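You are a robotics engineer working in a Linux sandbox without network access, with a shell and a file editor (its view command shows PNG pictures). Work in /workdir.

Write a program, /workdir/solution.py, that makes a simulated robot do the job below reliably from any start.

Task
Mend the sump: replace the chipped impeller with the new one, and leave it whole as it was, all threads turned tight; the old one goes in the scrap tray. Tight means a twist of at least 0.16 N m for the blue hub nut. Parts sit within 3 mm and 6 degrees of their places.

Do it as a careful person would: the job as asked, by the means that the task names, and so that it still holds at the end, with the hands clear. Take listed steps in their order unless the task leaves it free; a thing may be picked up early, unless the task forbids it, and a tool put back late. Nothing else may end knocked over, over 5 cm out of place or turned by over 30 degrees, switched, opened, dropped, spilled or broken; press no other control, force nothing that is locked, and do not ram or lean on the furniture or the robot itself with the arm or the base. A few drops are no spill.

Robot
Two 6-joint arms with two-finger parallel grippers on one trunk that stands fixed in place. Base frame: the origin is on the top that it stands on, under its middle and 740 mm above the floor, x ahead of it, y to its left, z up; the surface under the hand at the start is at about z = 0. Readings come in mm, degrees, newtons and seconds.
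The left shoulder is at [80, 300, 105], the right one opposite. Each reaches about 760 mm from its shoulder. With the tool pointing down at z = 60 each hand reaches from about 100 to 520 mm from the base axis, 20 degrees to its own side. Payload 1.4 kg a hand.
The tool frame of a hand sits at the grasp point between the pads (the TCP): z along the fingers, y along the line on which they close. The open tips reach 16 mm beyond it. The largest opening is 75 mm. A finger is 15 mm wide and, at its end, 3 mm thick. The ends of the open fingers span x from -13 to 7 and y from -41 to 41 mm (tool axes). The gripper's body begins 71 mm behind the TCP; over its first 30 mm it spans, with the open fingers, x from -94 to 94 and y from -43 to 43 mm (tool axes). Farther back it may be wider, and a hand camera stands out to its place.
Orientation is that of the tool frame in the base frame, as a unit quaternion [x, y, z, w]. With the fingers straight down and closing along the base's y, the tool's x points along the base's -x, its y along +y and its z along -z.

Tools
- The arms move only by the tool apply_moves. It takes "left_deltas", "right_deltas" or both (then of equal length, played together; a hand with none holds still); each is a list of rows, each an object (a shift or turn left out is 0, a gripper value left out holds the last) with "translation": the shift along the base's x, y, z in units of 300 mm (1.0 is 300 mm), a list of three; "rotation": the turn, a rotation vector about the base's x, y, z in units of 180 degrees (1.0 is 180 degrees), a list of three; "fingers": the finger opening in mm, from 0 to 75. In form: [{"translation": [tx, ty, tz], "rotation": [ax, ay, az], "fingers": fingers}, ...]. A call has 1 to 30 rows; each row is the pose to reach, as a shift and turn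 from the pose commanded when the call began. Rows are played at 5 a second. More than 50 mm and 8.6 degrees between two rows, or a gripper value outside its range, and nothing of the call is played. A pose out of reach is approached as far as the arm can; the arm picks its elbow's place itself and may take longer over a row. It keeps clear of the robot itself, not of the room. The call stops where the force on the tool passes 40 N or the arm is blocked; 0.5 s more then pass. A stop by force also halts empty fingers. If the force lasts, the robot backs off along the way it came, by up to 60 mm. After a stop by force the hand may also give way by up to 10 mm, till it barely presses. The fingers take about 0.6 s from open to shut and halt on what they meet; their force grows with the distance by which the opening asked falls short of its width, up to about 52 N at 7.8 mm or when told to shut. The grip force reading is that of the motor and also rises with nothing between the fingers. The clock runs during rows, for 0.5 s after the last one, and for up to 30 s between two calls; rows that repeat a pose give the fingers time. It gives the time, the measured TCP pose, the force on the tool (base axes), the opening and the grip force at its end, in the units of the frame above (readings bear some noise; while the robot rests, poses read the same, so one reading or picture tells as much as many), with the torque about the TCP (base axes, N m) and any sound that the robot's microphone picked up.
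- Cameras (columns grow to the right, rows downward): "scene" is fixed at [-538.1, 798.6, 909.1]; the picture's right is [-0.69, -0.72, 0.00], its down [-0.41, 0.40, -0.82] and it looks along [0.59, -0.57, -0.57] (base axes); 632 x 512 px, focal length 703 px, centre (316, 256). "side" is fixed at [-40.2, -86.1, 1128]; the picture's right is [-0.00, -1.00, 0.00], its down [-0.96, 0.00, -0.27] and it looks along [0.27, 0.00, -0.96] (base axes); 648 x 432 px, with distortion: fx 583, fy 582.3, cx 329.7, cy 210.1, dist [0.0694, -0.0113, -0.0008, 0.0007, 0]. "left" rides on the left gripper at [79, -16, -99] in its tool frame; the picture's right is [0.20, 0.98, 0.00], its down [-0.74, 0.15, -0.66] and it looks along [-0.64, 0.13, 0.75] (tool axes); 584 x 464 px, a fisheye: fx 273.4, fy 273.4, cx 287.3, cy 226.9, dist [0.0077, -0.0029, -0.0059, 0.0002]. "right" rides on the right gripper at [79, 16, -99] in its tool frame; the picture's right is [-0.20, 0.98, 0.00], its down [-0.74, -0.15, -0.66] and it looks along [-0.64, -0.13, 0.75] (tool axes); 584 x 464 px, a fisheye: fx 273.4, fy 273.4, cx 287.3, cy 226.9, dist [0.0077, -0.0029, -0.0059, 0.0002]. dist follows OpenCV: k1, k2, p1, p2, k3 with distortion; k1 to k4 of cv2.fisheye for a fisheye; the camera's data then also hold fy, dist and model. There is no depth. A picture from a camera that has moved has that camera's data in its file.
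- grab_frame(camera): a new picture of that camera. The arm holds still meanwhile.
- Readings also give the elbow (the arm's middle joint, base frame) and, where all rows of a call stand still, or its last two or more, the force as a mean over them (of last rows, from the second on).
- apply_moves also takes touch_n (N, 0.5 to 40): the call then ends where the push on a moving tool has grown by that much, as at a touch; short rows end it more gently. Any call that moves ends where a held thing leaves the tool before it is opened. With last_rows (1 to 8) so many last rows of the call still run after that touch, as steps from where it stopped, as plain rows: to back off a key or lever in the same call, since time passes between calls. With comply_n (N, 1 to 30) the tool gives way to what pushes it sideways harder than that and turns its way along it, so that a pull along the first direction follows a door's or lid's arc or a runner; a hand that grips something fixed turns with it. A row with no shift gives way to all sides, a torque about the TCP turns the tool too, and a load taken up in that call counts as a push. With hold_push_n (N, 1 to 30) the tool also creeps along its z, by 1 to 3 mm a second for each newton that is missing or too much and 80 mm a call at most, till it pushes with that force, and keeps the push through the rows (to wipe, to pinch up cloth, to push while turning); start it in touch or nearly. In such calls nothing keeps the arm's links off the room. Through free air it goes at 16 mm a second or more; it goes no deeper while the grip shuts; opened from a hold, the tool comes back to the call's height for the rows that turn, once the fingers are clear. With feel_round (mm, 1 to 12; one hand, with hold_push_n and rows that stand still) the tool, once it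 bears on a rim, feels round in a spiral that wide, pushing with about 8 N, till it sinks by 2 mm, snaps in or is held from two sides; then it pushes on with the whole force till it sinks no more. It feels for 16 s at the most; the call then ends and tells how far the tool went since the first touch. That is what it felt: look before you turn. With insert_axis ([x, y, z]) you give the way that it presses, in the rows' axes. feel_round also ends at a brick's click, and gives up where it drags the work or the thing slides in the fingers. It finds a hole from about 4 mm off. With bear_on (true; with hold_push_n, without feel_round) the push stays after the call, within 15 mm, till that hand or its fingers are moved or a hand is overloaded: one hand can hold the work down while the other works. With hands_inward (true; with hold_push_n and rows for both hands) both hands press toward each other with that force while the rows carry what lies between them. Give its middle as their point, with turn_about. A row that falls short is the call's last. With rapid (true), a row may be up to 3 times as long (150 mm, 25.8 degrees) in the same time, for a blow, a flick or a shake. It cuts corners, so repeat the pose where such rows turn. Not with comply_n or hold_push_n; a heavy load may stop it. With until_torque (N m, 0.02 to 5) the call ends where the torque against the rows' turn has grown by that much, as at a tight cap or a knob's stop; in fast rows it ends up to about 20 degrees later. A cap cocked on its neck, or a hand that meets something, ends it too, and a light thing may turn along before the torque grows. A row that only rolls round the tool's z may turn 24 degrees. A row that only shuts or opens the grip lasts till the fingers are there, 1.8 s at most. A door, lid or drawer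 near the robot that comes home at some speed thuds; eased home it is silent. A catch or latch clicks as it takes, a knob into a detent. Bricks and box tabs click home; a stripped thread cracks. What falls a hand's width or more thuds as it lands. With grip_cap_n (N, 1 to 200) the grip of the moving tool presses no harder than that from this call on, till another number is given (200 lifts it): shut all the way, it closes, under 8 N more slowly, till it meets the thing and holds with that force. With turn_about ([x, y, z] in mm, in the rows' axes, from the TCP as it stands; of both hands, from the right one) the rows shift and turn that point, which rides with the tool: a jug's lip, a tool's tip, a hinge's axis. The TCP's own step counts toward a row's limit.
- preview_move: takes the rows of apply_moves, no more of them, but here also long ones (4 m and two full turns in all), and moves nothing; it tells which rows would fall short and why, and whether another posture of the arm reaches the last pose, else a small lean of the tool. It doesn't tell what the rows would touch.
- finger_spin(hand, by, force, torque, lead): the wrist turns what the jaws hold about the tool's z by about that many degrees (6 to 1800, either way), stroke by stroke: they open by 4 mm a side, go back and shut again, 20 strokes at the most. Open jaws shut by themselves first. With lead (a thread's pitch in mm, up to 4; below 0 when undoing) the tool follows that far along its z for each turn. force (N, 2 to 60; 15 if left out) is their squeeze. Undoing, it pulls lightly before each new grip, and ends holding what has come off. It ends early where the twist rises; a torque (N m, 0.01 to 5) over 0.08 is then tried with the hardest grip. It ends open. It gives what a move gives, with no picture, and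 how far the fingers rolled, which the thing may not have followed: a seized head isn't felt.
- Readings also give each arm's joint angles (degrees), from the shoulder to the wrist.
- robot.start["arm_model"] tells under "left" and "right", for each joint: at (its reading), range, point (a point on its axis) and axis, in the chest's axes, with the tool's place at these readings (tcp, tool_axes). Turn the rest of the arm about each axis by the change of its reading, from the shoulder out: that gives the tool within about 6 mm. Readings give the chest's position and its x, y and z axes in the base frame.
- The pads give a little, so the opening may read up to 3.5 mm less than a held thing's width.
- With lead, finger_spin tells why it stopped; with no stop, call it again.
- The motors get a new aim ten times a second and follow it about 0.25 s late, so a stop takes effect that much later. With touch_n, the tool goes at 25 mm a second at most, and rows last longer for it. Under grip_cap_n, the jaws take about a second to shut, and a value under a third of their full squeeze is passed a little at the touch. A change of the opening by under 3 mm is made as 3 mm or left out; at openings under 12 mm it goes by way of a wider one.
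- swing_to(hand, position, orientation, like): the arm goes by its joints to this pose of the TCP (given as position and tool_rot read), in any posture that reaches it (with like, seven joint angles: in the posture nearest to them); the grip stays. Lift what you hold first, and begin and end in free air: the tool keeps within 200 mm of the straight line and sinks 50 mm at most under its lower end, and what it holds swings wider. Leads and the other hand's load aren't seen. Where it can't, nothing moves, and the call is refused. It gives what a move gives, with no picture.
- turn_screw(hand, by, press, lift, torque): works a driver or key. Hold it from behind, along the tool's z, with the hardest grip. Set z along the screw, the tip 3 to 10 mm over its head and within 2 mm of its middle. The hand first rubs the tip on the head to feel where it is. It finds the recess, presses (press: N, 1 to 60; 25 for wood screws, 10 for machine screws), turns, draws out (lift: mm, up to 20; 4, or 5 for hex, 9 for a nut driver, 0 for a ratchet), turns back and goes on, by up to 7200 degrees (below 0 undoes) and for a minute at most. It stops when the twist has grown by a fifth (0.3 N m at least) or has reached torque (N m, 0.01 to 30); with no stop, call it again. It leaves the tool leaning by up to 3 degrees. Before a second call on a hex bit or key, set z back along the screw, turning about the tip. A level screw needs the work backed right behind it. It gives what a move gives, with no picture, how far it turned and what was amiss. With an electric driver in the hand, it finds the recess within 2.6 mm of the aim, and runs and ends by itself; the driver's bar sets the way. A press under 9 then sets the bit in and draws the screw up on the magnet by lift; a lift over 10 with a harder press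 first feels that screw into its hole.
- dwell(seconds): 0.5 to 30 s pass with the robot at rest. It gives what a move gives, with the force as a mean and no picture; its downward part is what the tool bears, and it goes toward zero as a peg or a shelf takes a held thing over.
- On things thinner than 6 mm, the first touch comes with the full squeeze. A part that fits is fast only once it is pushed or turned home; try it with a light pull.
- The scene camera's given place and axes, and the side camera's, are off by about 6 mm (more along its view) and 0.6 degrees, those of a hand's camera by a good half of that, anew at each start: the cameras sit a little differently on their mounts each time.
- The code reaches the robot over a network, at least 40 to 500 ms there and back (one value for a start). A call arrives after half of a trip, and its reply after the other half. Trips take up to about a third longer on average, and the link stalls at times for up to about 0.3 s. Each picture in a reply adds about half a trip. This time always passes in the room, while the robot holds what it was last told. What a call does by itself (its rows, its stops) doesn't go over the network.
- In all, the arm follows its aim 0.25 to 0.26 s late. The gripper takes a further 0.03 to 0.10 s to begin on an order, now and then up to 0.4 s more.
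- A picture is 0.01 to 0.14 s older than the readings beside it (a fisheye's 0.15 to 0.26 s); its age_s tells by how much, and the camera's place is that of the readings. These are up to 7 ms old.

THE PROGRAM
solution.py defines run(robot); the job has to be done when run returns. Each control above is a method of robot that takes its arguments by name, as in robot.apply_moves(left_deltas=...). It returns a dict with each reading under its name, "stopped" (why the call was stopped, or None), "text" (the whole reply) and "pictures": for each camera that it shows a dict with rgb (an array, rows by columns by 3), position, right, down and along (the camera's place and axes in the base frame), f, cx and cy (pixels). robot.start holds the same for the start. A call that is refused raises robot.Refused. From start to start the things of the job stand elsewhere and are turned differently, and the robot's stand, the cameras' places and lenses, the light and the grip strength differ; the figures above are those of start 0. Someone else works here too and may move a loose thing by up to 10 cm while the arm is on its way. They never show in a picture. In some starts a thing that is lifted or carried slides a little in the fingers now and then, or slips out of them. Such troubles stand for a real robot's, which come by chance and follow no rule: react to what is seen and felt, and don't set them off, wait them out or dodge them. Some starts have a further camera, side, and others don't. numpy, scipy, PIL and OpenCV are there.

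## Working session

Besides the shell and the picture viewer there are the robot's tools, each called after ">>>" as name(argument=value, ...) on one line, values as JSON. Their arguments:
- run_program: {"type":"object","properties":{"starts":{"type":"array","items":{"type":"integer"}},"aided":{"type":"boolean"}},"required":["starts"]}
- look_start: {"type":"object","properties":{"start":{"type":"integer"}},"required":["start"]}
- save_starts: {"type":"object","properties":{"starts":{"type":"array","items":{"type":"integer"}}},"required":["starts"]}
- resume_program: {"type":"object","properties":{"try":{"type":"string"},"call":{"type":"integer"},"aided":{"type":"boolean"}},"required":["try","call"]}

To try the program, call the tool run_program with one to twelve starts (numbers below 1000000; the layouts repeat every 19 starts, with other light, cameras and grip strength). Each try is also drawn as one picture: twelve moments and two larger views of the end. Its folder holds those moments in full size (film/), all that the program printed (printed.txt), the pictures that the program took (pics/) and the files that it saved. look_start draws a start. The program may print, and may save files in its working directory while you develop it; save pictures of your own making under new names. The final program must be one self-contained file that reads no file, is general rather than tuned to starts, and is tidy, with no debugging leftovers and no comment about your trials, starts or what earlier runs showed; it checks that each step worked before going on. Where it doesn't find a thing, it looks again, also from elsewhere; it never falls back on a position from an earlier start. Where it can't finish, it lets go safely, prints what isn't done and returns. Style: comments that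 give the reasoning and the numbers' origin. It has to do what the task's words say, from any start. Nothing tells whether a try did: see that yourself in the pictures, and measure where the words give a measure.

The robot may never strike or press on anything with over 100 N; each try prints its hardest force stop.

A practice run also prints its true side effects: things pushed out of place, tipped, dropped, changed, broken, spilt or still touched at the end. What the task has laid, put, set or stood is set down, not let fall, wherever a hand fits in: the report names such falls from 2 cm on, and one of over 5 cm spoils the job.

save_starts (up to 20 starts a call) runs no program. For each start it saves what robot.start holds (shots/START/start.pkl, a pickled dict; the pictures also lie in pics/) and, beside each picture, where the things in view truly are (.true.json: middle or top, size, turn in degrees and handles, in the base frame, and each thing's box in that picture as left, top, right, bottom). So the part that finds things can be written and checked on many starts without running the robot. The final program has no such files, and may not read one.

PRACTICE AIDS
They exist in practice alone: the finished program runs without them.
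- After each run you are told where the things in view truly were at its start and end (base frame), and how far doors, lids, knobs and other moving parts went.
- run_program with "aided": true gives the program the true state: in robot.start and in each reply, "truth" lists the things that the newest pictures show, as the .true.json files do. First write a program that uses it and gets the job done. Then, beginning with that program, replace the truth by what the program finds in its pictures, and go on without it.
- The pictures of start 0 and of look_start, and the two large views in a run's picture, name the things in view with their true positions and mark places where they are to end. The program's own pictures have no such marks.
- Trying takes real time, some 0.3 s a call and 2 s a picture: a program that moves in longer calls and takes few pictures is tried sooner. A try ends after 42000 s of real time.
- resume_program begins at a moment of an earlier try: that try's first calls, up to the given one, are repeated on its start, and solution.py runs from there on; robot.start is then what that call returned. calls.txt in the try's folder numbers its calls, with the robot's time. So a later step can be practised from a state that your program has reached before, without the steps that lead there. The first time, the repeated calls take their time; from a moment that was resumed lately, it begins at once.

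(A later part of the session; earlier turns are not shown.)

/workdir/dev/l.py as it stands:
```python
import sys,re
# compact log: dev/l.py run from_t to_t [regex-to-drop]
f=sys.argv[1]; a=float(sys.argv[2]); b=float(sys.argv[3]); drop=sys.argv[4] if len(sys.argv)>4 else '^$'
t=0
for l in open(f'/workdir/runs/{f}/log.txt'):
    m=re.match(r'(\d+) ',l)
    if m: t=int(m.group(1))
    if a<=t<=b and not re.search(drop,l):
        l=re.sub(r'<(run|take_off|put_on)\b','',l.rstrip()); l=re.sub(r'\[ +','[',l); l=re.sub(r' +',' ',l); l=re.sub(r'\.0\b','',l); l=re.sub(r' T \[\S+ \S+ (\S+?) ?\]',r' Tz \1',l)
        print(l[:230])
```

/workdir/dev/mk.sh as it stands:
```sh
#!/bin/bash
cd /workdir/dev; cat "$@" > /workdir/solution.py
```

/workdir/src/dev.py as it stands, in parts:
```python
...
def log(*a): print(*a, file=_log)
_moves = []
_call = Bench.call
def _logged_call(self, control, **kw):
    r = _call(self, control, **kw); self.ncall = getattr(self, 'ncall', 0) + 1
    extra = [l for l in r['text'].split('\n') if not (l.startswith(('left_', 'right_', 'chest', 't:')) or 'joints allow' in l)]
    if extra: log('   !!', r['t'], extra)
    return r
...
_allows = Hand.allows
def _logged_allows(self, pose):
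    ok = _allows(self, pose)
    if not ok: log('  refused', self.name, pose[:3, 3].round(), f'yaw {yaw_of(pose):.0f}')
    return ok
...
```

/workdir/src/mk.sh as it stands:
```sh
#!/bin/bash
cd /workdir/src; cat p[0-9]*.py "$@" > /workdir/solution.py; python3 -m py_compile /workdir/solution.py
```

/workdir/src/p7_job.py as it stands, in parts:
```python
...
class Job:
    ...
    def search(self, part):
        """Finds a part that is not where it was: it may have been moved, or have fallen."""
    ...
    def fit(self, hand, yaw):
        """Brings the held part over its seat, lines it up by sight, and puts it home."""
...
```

```bash
cd /workdir
python3 - <<'E'
p='/workdir/src/dev.py'; s=open(p).read()
s=s.replace("'chest', 't:')) or","'chest', 't:', 'head pan', 'stops so far')) or")
s=s.replace("if extra: log('   !!', r['t'], extra)","if extra: log('   !!', r['t'], [e.split('; the commanded')[0].split('(the readings')[0] for e in extra])\n    _guard()")
s=s.replace("_moves = []\n","""_moves = []
_t0 = time.time(); _previews = [0]
class _Kill(Exception): pass
def _guard():
    if time.time() - _t0 > 2700 or _previews[0] > 1500: raise _Kill('dev guard')
""")
s=s.replace("    ok = _allows(self, pose)\n","    _previews[0] += 1; _guard(); ok = _allows(self, pose)\n")
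open(p,'w').write(s)
p='/workdir/dev/l.py'; s=open(p).read()
s=s.replace("    if a<=t<=b and","    l=re.sub(r\"'stops so far[^']*',? ?|'head pan[^']*',? ?\",'',l)\n    if re.search(r'!! \\S+ \\[\\]',l): continue\n    if a<=t<=b and")
s=s.replace("(run|take_off|put_on)","(run|take_off|put_on|g|advance)")
open(p,'w').write(s)
E
rm -f runs/025_start13/calls.txt; grep -v refused runs/025_start13/log.txt | grep -E 'STEP|PLAN|FIND' | tail -n 8 | cut -c1-200; grep refused runs/025_start13/log.txt | awk '{print $2,$3,$4,$5,$6,$7,$8}' | sort | uniq -c | sort -rn | head -12; grep -v refused runs/025_start13/log.txt > /tmp/l13; mv /tmp/l13 runs/025_start13/log.txt; python3 dev/l.py 025_start3 590 628 'fits' | cut -c1-200
```

```text
STEP 421 c187 take_off filter screen
  PLAN filter screen left cost 7.4 from [ 0.  0. 72.] to [-135. -225.    0.] yaws -30 -75 tilt 6 cpu 0.4
  FIND filter screen True [-136.  -223.8    1.3] yaw -45.0 screen_shape:1.00/103 d[-1.   1.2  1.3 -0.4  0.5  0. ]
STEP 461 c209 scrap chipped impeller
  PLAN chipped impeller right cost 12.1 from [  0. -46.  47.] to [  28. -269.   -0.] yaws 15 30 tilt 12 cpu 0.2
  FIND scrap tray True [  28.6 -268.3   -1.1] yaw 57.5 tray_shape:0.71/34 d[ 1.6  1.7 -1.1 -0.4 -0.  -2.5] tray_shape:0.65/31 d[ 1.7  0.7  0.1 -0.1  0.1  0.5]
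STEP 520 c249 put_on new impeller
  PLAN new impeller None
   7273 left [-317. 71. 23.] yaw -30 
   7273 left [-317. 71. 23.] yaw -15 
   7273 left [-317. 71. 23.] yaw -0 
   5536 right [-317. 71. 23.] yaw -15 
   5005 left [-317. 72. 23.] yaw -60 
   5005 left [-316. 72. 23.] yaw -135 
   4629 left [-317. 72. 23.] yaw -90 
   4629 left [-317. 72. 23.] yaw -75 
   4629 left [-317. 72. 23.] yaw -45 
   4629 left [-316. 71. 23.] yaw 180 
   4629 left [-316. 71. 23.] yaw 165 
   4629 left [-316. 71. 23.] yaw 150 
590 l settle<fit [1.1 -46.9 81.6] yaw 15 tilt 1.8 F [1.1 1. 17.6] Tz -0.05 w 14.4 part [0.2 -47.3 57.3] sl 0.8 ([334, 13, 70], -128, 2)
591 l settle<fit [1.6 -47. 81.5] yaw 15 tilt 1.8 F [2.3 -1.1 21. ] Tz -0.07 w 14.4 part [0.8 -47.4 57.2] sl 0.9 ([334, 13, 70], -128, 2)
592 l settle<fit [1.5 -46.8 81.1] yaw 15 tilt 1.7 F [1.1 1.1 21.1] Tz -0.03 w 14.4 part [0.6 -47.2 56.8] sl 0.7 ([335, 13, 70], -128, 2)
592 l settle<fit [0.6 -46.1 79.9] yaw 15 tilt 1.8 F [1.7 0.6 22.2] Tz 0. w 14.4 part [-0.4 -46.4 55.6] sl 0.5 ([335, 13, 70], -128, 2)
593 l settle<fit [1.2 -46.5 80. ] yaw 15 tilt 1.7 F [0.7 1.8 22.6] Tz 0.04 w 14.4 part [0.2 -46.8 55.7] sl 0.5 ([335, 13, 70], -128, 2)
594 l settle<fit [0.4 -46.8 79.6] yaw 15 tilt 1.8 F [2.7 0.9 24.2] Tz -0.02 w 14.4 part [-0.6 -47.1 55.3] sl 0.5 ([335, 13, 70], -128, 2)
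595 l settle<fit [0.4 -46.8 79.2] yaw 15 tilt 1.8 F [3.8 -1.7 26.3] Tz 0.05 w 14.8 part [-0.6 -47. 54.9] sl 0.5 ([335, 13, 70], -128, 2)
596 l settle<fit [0.7 -47. 79.1] yaw 15 tilt 1.7 F [3. 0.3 27.2] Tz -0.01 w 14.8 part [-0.3 -47.3 54.9] sl 0.5 ([335, 13, 70], -128, 2)
596 l settle<fit [0.9 -46.8 78.6] yaw 15 tilt 1.6 F [4.2 -1.2 28. ] Tz 0.01 w 14.8 part [-0.1 -47.1 54.3] sl 0.5 ([334, 13, 70], -128, 2)
597 l settle<fit [0.3 -46.7 76.3] yaw 15 tilt 1.8 F [4.2 -1.5 30.1] Tz 0. w 14.8 part [-0.7 -47. 52.1] sl 0.4 ([334, 13, 70], -128, 2)
598 l settle<fit [0.3 -46.7 75.7] yaw 15 tilt 1.8 F [4.5 -0.5 27.9] Tz -0.03 w 14.8 part [-0.8 -46.9 51.4] sl 0.4 ([334, 13, 70], -128, 2)
599 l settle<fit [0.3 -46.7 75.7] yaw 15 tilt 1.8 F [4. -1.7 28.9] Tz 0.02 w 14.8 part [-0.8 -46.9 51.4] sl 0.4 ([334, 13, 70], -128, 2)
STEP 599 c314 snap_on left
600 l slide<lower<snap_on [0.4 -46.8 75. ] yaw 15 tilt 1.7 F [3.7 -1.7 32.8] Tz -0.01 w 14.8 part [-0.6 -47.1 50.7] sl 0.5 ([334, 13, 70], -128, 2)
601 l relax<snap_on [0.6 -46. 75. ] yaw 15 tilt 1.8 F [3.4 -1.5 28.7] Tz 0.04 w 14.8 part [-0.5 -46.3 50.8] sl 0.5 ([334, 13, 70], -128, 2)
602 l press<snap_on [0.2 -46.2 74.3] yaw 15 tilt 1.7 F [1. 0.9 33.7] Tz 0.07 w 14.8 part [-0.8 -46.5 50. ] sl 0.3 ([334, 13, 70], -128, 2)
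 !! 603.2 ['stopped in row 2 (left hand): the force on the tool passed its limit at 40 N (the readings are from after the stop); the commanded pose is now the measured one']
603 l press<snap_on [0.3 -47.8 84.1] yaw 15 tilt 2.9 F [-1.5 1.8 1.9] Tz 0. w 14.8 part [-0.6 -48.7 59.8] sl 2 ([332, 13, 70], -128, 3)
STEP 603 !!!! Mishap the left hand was stopped
STEP 603 c318 empty left
 !! 604.4 ['heard: snap', ]
604 l relax<comes_up<empty [-0.2 -45.9 67.7] yaw 15 tilt 1.3 F [2.6 -1.5 25.2] Tz -0.01 w 14.8 part [-1.1 -45.6 43.5] sl 0.9 ([333, 14, 58], -128, 0)
605 l comes_up<empty [-1.4 -45.2 65.7] yaw 15 tilt 2.4 F [0.4 3.4 24.2] Tz 0.12 w 14.8 part [-2.7 -44.4 41.4] sl 2.1 ([333, 14, 58], -128, 0)
606 l comes_up<empty [-0.6 -45.9 67.5] yaw 15 tilt 1.7 F [2.9 -2.4 27.1] Tz -0.06 w 14.8 part [-1.7 -45.4 43.2] sl 1.3 ([333, 14, 58], -128, 0)
607 l set_fingers<let_go<empty [0.2 -45.4 67.6] yaw 15 tilt 1.3 F [3.1 -2.7 26.8] Tz -0.13 w 27.7
609 l slide<withdraw<empty [1.5 -38.6 75.1] yaw 14 tilt 4.9 F [7.3 -7.7 2.2] Tz 0. w 29.2
615 l set_fingers<withdraw<empty [5.7 -46.6 76.8] yaw 14 tilt 4.5 F [0.4 -5.9 -1.4] Tz -0.24 w 47.6
STEP 615 c324 put_on filter screen
 !! 617 ['stopped in row 6 (left hand): the force on the tool passed its limit at 44 N (the readings are from after the stop); the commanded pose is now the measured one']
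617 l travel<make_way<reach_for [6.5 -48.5 78.4] yaw 13 tilt 3 F [-4.5 5.4 -2.1] Tz -0.04 w 47.6
STEP 617 !!!! Mishap the left hand was stopped
STEP 617 c325 put_on filter screen
 !! 619.6 ['stopped in row 10 (left hand): the force on the tool passed its limit at 45 N (the readings are from after the stop); the commanded pose is now the measured one']
620 l travel<make_way<reach_for [18.9 -56.6 99.5] yaw 20 tilt 18.6 F [-4.7 3.7 0.6] Tz -0.01 w 47.2
STEP 620 !!!! Mishap the left hand was stopped
STEP 620 c326 put_on filter screen
 !! 623.4 ['stopped in row 16 (left hand): the force on the tool passed its limit at 63 N (the readings are from after the stop); the commanded pose is now the measured one']
623 l travel<make_way<reach_for [27. 61.5 99.4] yaw 19 tilt 28.5 F [-7. 2. -1.6] Tz 0.02 w 47.2
STEP 623 !!!! Mishap the left hand was stopped
STEP 623 c327 put_on filter screen
 !! 625.8 ['stopped in row 9 (left hand): the force on the tool passed its limit at 43 N (the readings are from after the stop); the commanded pose is now the measured one']
626 l travel<make_way<reach_for [30. 72.8 101.5] yaw 20 tilt 36 F [-7.7 0.8 -1.5] Tz -0.05 w 47.6
STEP 626 !!!! Mishap the left hand was stopped
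STEP 626 c328 put_on filter screen
 !! 627.1 ['stopped in row 3 (left hand): the force on the tool passed its limit at 40 N (the readings are from after the stop); the commanded pose is now the measured one']
627 l travel<make_way<reach_for [15.9 82.1 70.3] yaw 20 tilt 32.7 F [0.1 0.9 0.6] Tz 0.04 w 47.6
STEP 627 !!!! Mishap the left hand was stopped
STEP 627 c329 put_on filter screen
 !! 629.5 ['stopped in row 9 (left hand): the force on the tool passed its limit at 48 N (the readings are from after the stop); the commanded pose is now the measured one']
```

```bash
cd /workdir; cat > dev/bias.py <<'E'
import re,sys,glob,numpy as np
np.set_printoptions(suppress=True,precision=1,linewidth=200)
SS={0:(283,60),1:(233,-40),2:(283,60),3:(333,60),4:(333,-90),5:(233,10),6:(283,60),7:(233,10),8:(333,10),9:(333,10),10:(233,-90),11:(233,10),12:(233,60),13:(333,110),14:(283,60),15:(283,10),16:(333,110),17:(233,10),18:(283,110)}
H={'new impeller':(11,59),'filter screen':(11,115),'spray arm':(10,115),'hub nut':(10,126)}
out={}
for d in sys.argv[1:]:
    st=int(d.split('start')[1].strip('/')); S=np.r_[SS[st%19],0]; part=None; seq={}; res={}
    for l in open(d+'/log.txt'):
        m=re.match(r'STEP \d+ c\d+ put_on (.*)',l)
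        if m: part=m.group(1); key=(part,len(seq)); seq[key]=[]; res[key]=''
        if l.startswith('STEP   ->'): res[key]+=l.split()[-1][0]
        m=re.match(r'\d+ (\w) \w+<fit.*yaw (\S+) tilt.* part \[(.*?)\] sl (\S+) \(\[(.*?)\]',l)
        if m:
            p=np.array(m.group(3).split(),float); t=np.array(m.group(5).split(','),float)-S-(0,0,H[part][0]); y=np.radians(float(m.group(2)))
            if H[part][1]+1<t[2]<H[part][1]+12:
                e=p-t; seq[key].append([e[0]*np.cos(y)+e[1]*np.sin(y),-e[0]*np.sin(y)+e[1]*np.cos(y),e[2],e[0],e[1]])
    for key,v in seq.items():
        if len(v)>2: out.setdefault(key[0],[]).append((st,len(v),np.mean(v,0),res[key]))
for part,v in out.items():
    print(part,'(tool x,y,z | base x,y) mean',np.mean([a[2] for a in v],0),'sd',np.std([a[2] for a in v],0)); print('   ',' '.join(f'{a[0]}:{a[2][:3]}{a[3]}' for a in v))
E
python3 dev/bias.py runs/025_start*; python3 dev/l.py 025_start4 0 2000 'fits' | grep -B14 -A10 'snap_on left\|snap_on right' | sed -E 's/ yaw.* F/ F/; s/Tz.*part/part/' | cut -c1-170
```

```text
filter screen (tool x,y,z | base x,y) mean [-0.5  0.1 -0.2 -0.1  0.2] sd [0.4 0.4 0.2 0.2 0.7]
    0:[-0.9 -0.3 -0. ]T 10:[-0.4  0.1 -0. ]T 11:[-0.1 -0.2 -0.6]T 16:[-0.   0.  -0.4]T 18:[-0.5 -0.2 -0.1]T 3:[-0.6  0.6 -0.2]T 4:[-1.   0.6  0.1]T
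spray arm (tool x,y,z | base x,y) mean [-0.3 -0.4  0.2 -0.6  0. ] sd [0.2 0.5 0.3 0.3 0.3]
    0:[-0.  -0.7  0.2]T 10:[-0.6  0.  -0.1]T 11:[-0.4 -0.5  0.4]T 16:[-0.1 -0.5 -0.3]T 18:[-0.4 -1.   0.7]T 3:[-0.1 -0.8  0.1]T 4:[-0.3  0.5  0.4]T
hub nut (tool x,y,z | base x,y) mean [-0.1  0.3 -0.3 -0.1  0.1] sd [0.3 0.2 0.4 0.3 0.4]
    0:[-0.   0.3 -0. ]T 10:[-0.7  0.3 -0.1]T 11:[-0.2  0.4 -0.8]T 16:[ 0.4  0.2 -0.8]T 18:[-0.2  0.1 -0.7]T 3:[0.3 0.5 0. ]T 4:[-0.1  0.6 -0.1]T
600 r settle<fit [1.8 -44.7 78. ] F [1.8 0.7 0.7] part [0.2 -45.2 53.8] sl 0.3 ([333, -136, 65], -53, 2)
601 r settle<fit [1.4 -45.6 78.9] F [2.1 0.5 0.1] part [-0.1 -46.2 54.7] sl 0.1 ([333, -136, 66], -53, 1)
602 r settle<fit [2. -45.2 78.4] F [2.3 1.3 0.5] part [0.6 -45.6 54.2] sl 0.2 ([333, -136, 65], -53, 1)
603 r settle<fit [1.8 -45.9 77.7] F [6.1 3.3 1.5] part [0.4 -46.4 53.4] sl 0.2 ([333, -136, 64], -53, 1)
604 r settle<fit [1. -44.5 77.7] F [-0.2 -0.3 -0.1] part [-0.4 -45. 53.4] sl 0.2 ([333, -136, 64], -53, 1)
606 r settle<fit [1.5 -46.2 78.1] F [2.3 2.6 0.2] part [0.1 -46.7 53.9] sl 0 ([333, -136, 65], -53, 1)
607 r settle<fit [1.6 -45.4 78.1] F [-1.3 -1. -0.5] part [0.2 -45.9 53.8] sl 0.1 ([333, -136, 65], -53, 1)
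608 r settle<fit [1.4 -45.4 77.1] F [-4.4 -2.1 -2.2] part [-0.1 -45.8 52.9] sl 0.1 ([333, -136, 64], -53, 1)
609 r settle<fit [2. -45.1 75.6] F [0.6 0.3 0. ] part [0.6 -45.5 51.3] sl 0.2 ([333, -136, 62], -53, 1)
610 r settle<fit [1.5 -44.7 73.8] F [0.5 1.1 0.5] part [0.1 -45.2 49.5] sl 0.2 ([333, -136, 60], -53, 1)
611 r settle<fit [1.2 -45.8 74. ] F [-0.8 -1.5 -0.7] part [-0.3 -46.3 49.7] sl 0.1 ([333, -136, 60], -53, 1)
612 r settle<fit [1.3 -46.1 73.4] F [-2.4 -1.4 -1.1] part [-0.2 -46.7 49.2] sl 0.2 ([333, -136, 61], -53, 1)
613 r settle<fit [1.8 -45.8 74.7] F [-1.6 -0.8 -0.1] part [0.4 -46.3 50.4] sl 0.1 ([333, -136, 61], -53, 1)
614 r settle<fit [1.6 -45.3 74.8] F [1.4 1.6 0.9] part [0.2 -45.8 50.5] sl 0 ([333, -136, 61], -53, 1)
STEP 614 c262 snap_on right
615 r slide<lower<snap_on [2.5 -45.9 72.3] F [-2.8 -0.8 1.9] part [1.1 -46.4 48.1] sl 0.2 ([333, -136, 59], -53, 1)
616 r relax<snap_on [1.3 -46.3 72.5] F [-3. -1.5 -1.2] part [-0.2 -46.8 48.3] sl 0.3 ([333, -136, 60], -53, 1)
618 r press<snap_on [2.5 -45.9 71.8] F [3.8 3. 6.4] part [1.1 -46.4 47.6] sl 0.1 ([333, -136, 59], -53, 1)
619 r press<snap_on [2.7 -45.5 71.2] F [0.1 1.3 8.2] part [1.2 -46. 47. ] sl 0 ([333, -136, 59], -53, 1)
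620 r press<snap_on [2.7 -45.8 70.3] F [1.4 1.1 12.2] part [1.2 -46.3 46. ] sl 0.1 ([333, -136, 59], -53, 1)
621 r press<snap_on [2.7 -45.7 70.1] F [-2.1 -2. 12.3] part [1.2 -46.3 45.9] sl 0.3 ([333, -136, 59], -53, 1)
 !! 622.2 ['heard: snap']
622 r press<snap_on [2.1 -45. 69.3] F [-0.5 0.5 15.1] part [0.6 -45.6 45. ] sl 0.3 ([333, -136, 58], -53, 0)
623 r snap_on<fit [1.1 -45.3 71.4] F [0.9 1.3 -2.2] part [-0.5 -45.8 47.2] sl 0.4 ([333, -136, 58], -53, 0)
624 r relax<comes_up<snap_on [1.1 -45.3 71.4] F [-0.2 -0.1 -1. ] part [-0.5 -45.9 47.2] sl 0.4 ([333, -136, 58], -53, 0)
```

```bash
cd /workdir; for s in 0 10 11 12; do python3 dev/l.py 025_start$s 0 2000 'fits' | grep -m1 -B5 '!!!!' | cut -c1-260; echo; done; python3 dev/l.py 025_start1 0 2000 | grep -A3 -B3 'FIND spray arm False' | cut -c1-230 | head -24
```

```text
370 l slide<set_down<park [-148.5 -45.3 39.4] yaw 165 tilt 2 F [-0.4 0.1 1.3] Tz 0. w 32.8 part [-150.1 -45.6 17.3] sl 0.7 ([135, 15, 29], 174, 1)
371 l settle<set_down<park [-148.4 -44.5 35.7] yaw 165 tilt 1.7 F [1.7 -2.8 2.1] Tz -0.05 w 32.8 part [-149.9 -44.6 13.6] sl 0.2 ([136, 16, 26], 174, 1)
372 l settle<set_down<park [-148.3 -45.1 34.8] yaw 165 tilt 1.7 F [0.1 -0.1 0.7] Tz -0.02 w 32.8 part [-149.8 -45.2 12.7] sl 0.2 ([136, 15, 25], 174, 1)
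 !! 372.5 ["left hand out of reach, approached as far as the arm can: row 1 (row 1: the arm would meet the robot's body; short by 6 mm and 0 degrees)"]
372 l slide<lower<set_down [-148.4 -44.5 34.4] yaw 165 tilt 1.7 F [0.1 -0.6 1. ] Tz -0.02 w 32.8 part [-149.9 -44.6 12.3] sl 0.1 ([136, 15, 25], 174, 1)
STEP 372 !!!! Mishap the left hand was stopped

412 r settle<set_down<park [-101.1 153. 45.1] yaw -46 tilt 3 F [-1.9 -5.7 21.3] Tz -0.49 w 32.7 part [-99. 151.6 20.5] sl 2 ([139, 60, 29], -130, 4)
413 r settle<set_down<park [-101.6 152.2 43. ] yaw -46 tilt 2.2 F [-2.6 -5.8 25.3] Tz -0.69 w 32.7 part [-99.8 150.7 18.4] sl 1.1 ([138, 60, 30], -130, 4)
414 r settle<set_down<park [-102.3 152.1 41.8] yaw -45 tilt 2.3 F [-1.8 -5.3 24.9] Tz -0.62 w 32.7 part [-100.5 150.5 17.2] sl 1 ([138, 60, 30], -130, 4)
 !! 415 ['stopped in row 3 (right hand): the force on the tool passed its limit at 41 N (the readings are from after the stop); the commanded pose is now the measured one']
415 r slide<lower<set_down [-98.1 147.6 44.9] yaw -46 tilt 4.4 F [0.3 -1.1 1.1] Tz 0.02 w 32.7 part [-95.3 145.9 20.4] sl 3.2 ([141, 54, 28], -130, 5)
STEP 415 !!!! Mishap the right hand was stopped

349 l undo_nut<pick_up [-3. -1.1 156.9] yaw -1 tilt 2.9 F [2.2 -3.7 2.6] Tz -0.05 w 32.5 part [-2.8 -1.2 136.3] sl 0.3 ([229, 8, 148], 12, 0)
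350 l slide<lift<pick_up [-4.9 -1. 158.4] yaw -1 tilt 3 F [-2.2 3.4 -3.4] Tz -0.03 w 32.5 part [-4.6 -1.1 137.8] sl 0.5 ([228, 8, 149], 11, 0)
 LOOK 13 l True nut_shape:0.92/33 d[-0.9 0.1 0. 0. 0.2 0. ] shape:0.99/161 d[0.2 0. 0.4 -0.2 0.2 -0. ] S [234.5 11.9 1. ] inhand [0.9 0.1 19.6]
 !! 358.1 ["left hand out of reach, approached as far as the arm can: row 29 (row 29: the arm would meet the robot's body; short by 9 mm and 10 degrees)"]
358 l travel<set_down<park [-141.1 -59.2 80.2] yaw 174 tilt 3.1 F [0.6 -2.5 0.2] Tz 0.04 w 32.5 part [-141.3 -59.2 60.6] sl 0.4 ([94, -49, 67], -173, 1)
STEP 358 !!!! Mishap the left hand was stopped

 LOOK 13 l True nut_shape:1.00/36 d[0.1 0.4 -1.3 -0.1 0.1 0. ] shape:0.99/153 d[-0.7 -0.1 -0.2 -0.1 0.1 -0. ] S [239.9 61.2 2.5] inhand [0.7 0.4 20.2]
430 l travel<set_down<park [-149.3 -103.5 73.3] yaw 165 tilt 4.6 F [1. -0.9 0.3] Tz -0.01 w 33 part [-150.3 -103.5 53.1] sl 0.3 ([85, -41, 61], -175, 2)
 LOOK 14 l True nut_shape:0.92/33 d[1.3 -0.1 -3.2 0.1 0.1 -0. ] shape:0.92/65 d[-0.8 -2.9 3.7 -0.5 0.1 -0.2] S [239. 60.4 1.4] inhand [-0.3 0.3 21.1]
 !! 432.6 ["left hand out of reach, approached as far as the arm can: row 1 (row 1: the arm would meet the robot's body; short by 5 mm and 0 degrees)"]
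433 l slide<set_down<park [-147.8 -102.7 67.9] yaw 165 tilt 4.1 F [1.7 -6.5 3.1] Tz -0.02 w 33 part [-149.6 -102.4 46.9] sl 1 ([86, -42, 58], -175, 1)
STEP 433 !!!! Mishap the left hand was stopped

486 r slide<set_down<park [15.8 -448. 82.1] yaw -41 tilt 0.6 F [-0.5 0.1 0.2] Tz 0. w 55
487 r set_fingers<park [15.8 -448. 82.1] yaw -41 tilt 0.6 F [-0.1 0.9 -0.6] Tz -0.01 w 75
 LOOK 20 r False shape:0.00/0 d[0. 0. 0. 0. 0. 0.] S [233.1 -39.6 0.5]
 FIND spray arm False [14.3 -449.5 0.4] yaw 135 spray_arm_shape:0.33/24 d[0.4 -0.7 -0.8 0.3 -0.2 0.1] spray_arm_shape:0.27/18 d[4.1 0.1 -3.7 0.2 -0.1 -2.3]
STEP 488 !!!! Mishap the spray arm is not where it was
STEP 488 c187 search spray arm
490 r travel<search [-3.7 -427.1 175.3] yaw -44 tilt 2.2 F [2.6 -1.1 0.7] Tz 0. w 75
 LOOK 21 r False shape:0.00/0 d[0. 0. 0. 0. 0. 0.] S [232.8 -39.6 0.5]
 FIND spray arm False [14.3 -449.5 0.4] yaw 135 spray_arm_shape:0.52/22 d[-2.2 1.9 7.5 -0.1 -0.3 -0.9] spray_arm_shape:0.31/19 d[-1.1 0.7 3.9 0. -0.2 -0.5]
494 r travel<search [-54.1 -381.6 174.8] yaw -46 tilt 4.1 F [1.8 1.4 -1.3] Tz -0.09 w 75
 LOOK 22 r False shape:0.00/0 d[0. 0. 0. 0. 0. 0.] S [233. -39.6 0.5]
 FIND spray arm False [14.3 -449.5 0.4] yaw 135 spray_arm_shape:0.31/19 d[-1.1 0.7 3.9 0. -0.2 -0.5] spray_arm_shape:0.28/25 d[3.9 -3.6 1.2 -0. 0.1 -1.5]
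498 r travel<search [-68. -489. 174.4] yaw -66 tilt 2.1 F [0.5 -0.7 1. ] Tz 0.04 w 75
 LOOK 23 r False shape:0.00/0 d[0. 0. 0. 0. 0. 0.] S [233.3 -39.6 0.4]
 FIND spray arm False [14.3 -449.5 0.4] yaw 135 spray_arm_shape:0.32/28 d[0.8 -0.9 -0.1 0.2 0.2 -1.6] spray_arm_shape:0.25/13 d[6.6 -1.9 3.3 -0.1 -0. -4.1]
503 r travel<make_way<survey [40.1 -318.6 185.5] yaw -16 tilt 3.9 F [1. -1.2 2.4] Tz 0.02 w 75
505 l travel<survey<search [81.6 295.9 183.7] yaw -34 tilt 4 F [-1.7 1. -1.6] Tz 0.02 w 75
 LOOK 24 l True shape:0.97/174 d[-0.4 -0.3 -0.4 0. 0. -0.1] S [233. -39.2 -0.6]
--
542 r travel<survey<search [36. -312.7 183.8] yaw -15 tilt 3.8 F [-1.2 1.1 -0.8] Tz -0.04 w 75
 LOOK 33 r True shape:0.92/35 d[1.5 0.9 -3.1 -0.3 0.2 -0.2] S [231.2 -39.6 1.7]
 FIND hub nut True [-150.8 89.2 -3.3] yaw -29.8 nut_shape:0.98/59 d[0.2 1.8 -5.3 -0. -0. 0. ] nut_shape:1.00/36 d[0.5 5.5 -5.6 -0.3 -0.2 0. ]
 FIND spray arm False [14.3 -449.5 0.4] yaw 135 spray_arm_shape:0.20/10 d[3. 0.4 4.8 -0.7 -0. -1.1] spray_arm_shape:0.25/21 d[-3.8 6.8 6. 0.2 -0. 1.9]
 FIND new impeller True [79.7 173.9 -4.7] yaw -0 shape:0.80/24 d[3.8 2.3 -1.6 -0.1 0.1 -0. ] shape:0.87/26 d[1.4 -1.6 -0.8 -0.2 -0.2 -0. ]Traceback (most recent call last):
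  File "/workdir/dev/l.py", line 12, in <module>
    print(l[:230])
    ~~~~~^^^^^^^^^
BrokenPipeError: [Errno 32] Broken pipe
Traceback (most recent call last):
  File "/workdir/dev/l.py", line 12, in <module>
    print(l[:230])
    ~~~~~^^^^^^^^^
BrokenPipeError: [Errno 32] Broken pipe
Traceback (most recent call last):
  File "/workdir/dev/l.py", line 12, in <module>
    print(l[:230])
    ~~~~~^^^^^^^^^
BrokenPipeError: [Errno 32] Broken pipe
```

```bash
cd /workdir; ls; wc -l src/*.py; cat mk.sh
```

```text
__pycache__
dev
pics
runs
shots
solution.py
src
start0
    9 src/d_plan.py
  106 src/dev.py
   43 src/off.py
  155 src/p1_geometry.py
  209 src/p2_vision.py
  168 src/p3_shapes.py
  206 src/p4_bench.py
  340 src/p5_hand.py
  118 src/p6_plan.py
  406 src/p7_job.py
 1760 totalcat: mk.sh: No such file or directory
```

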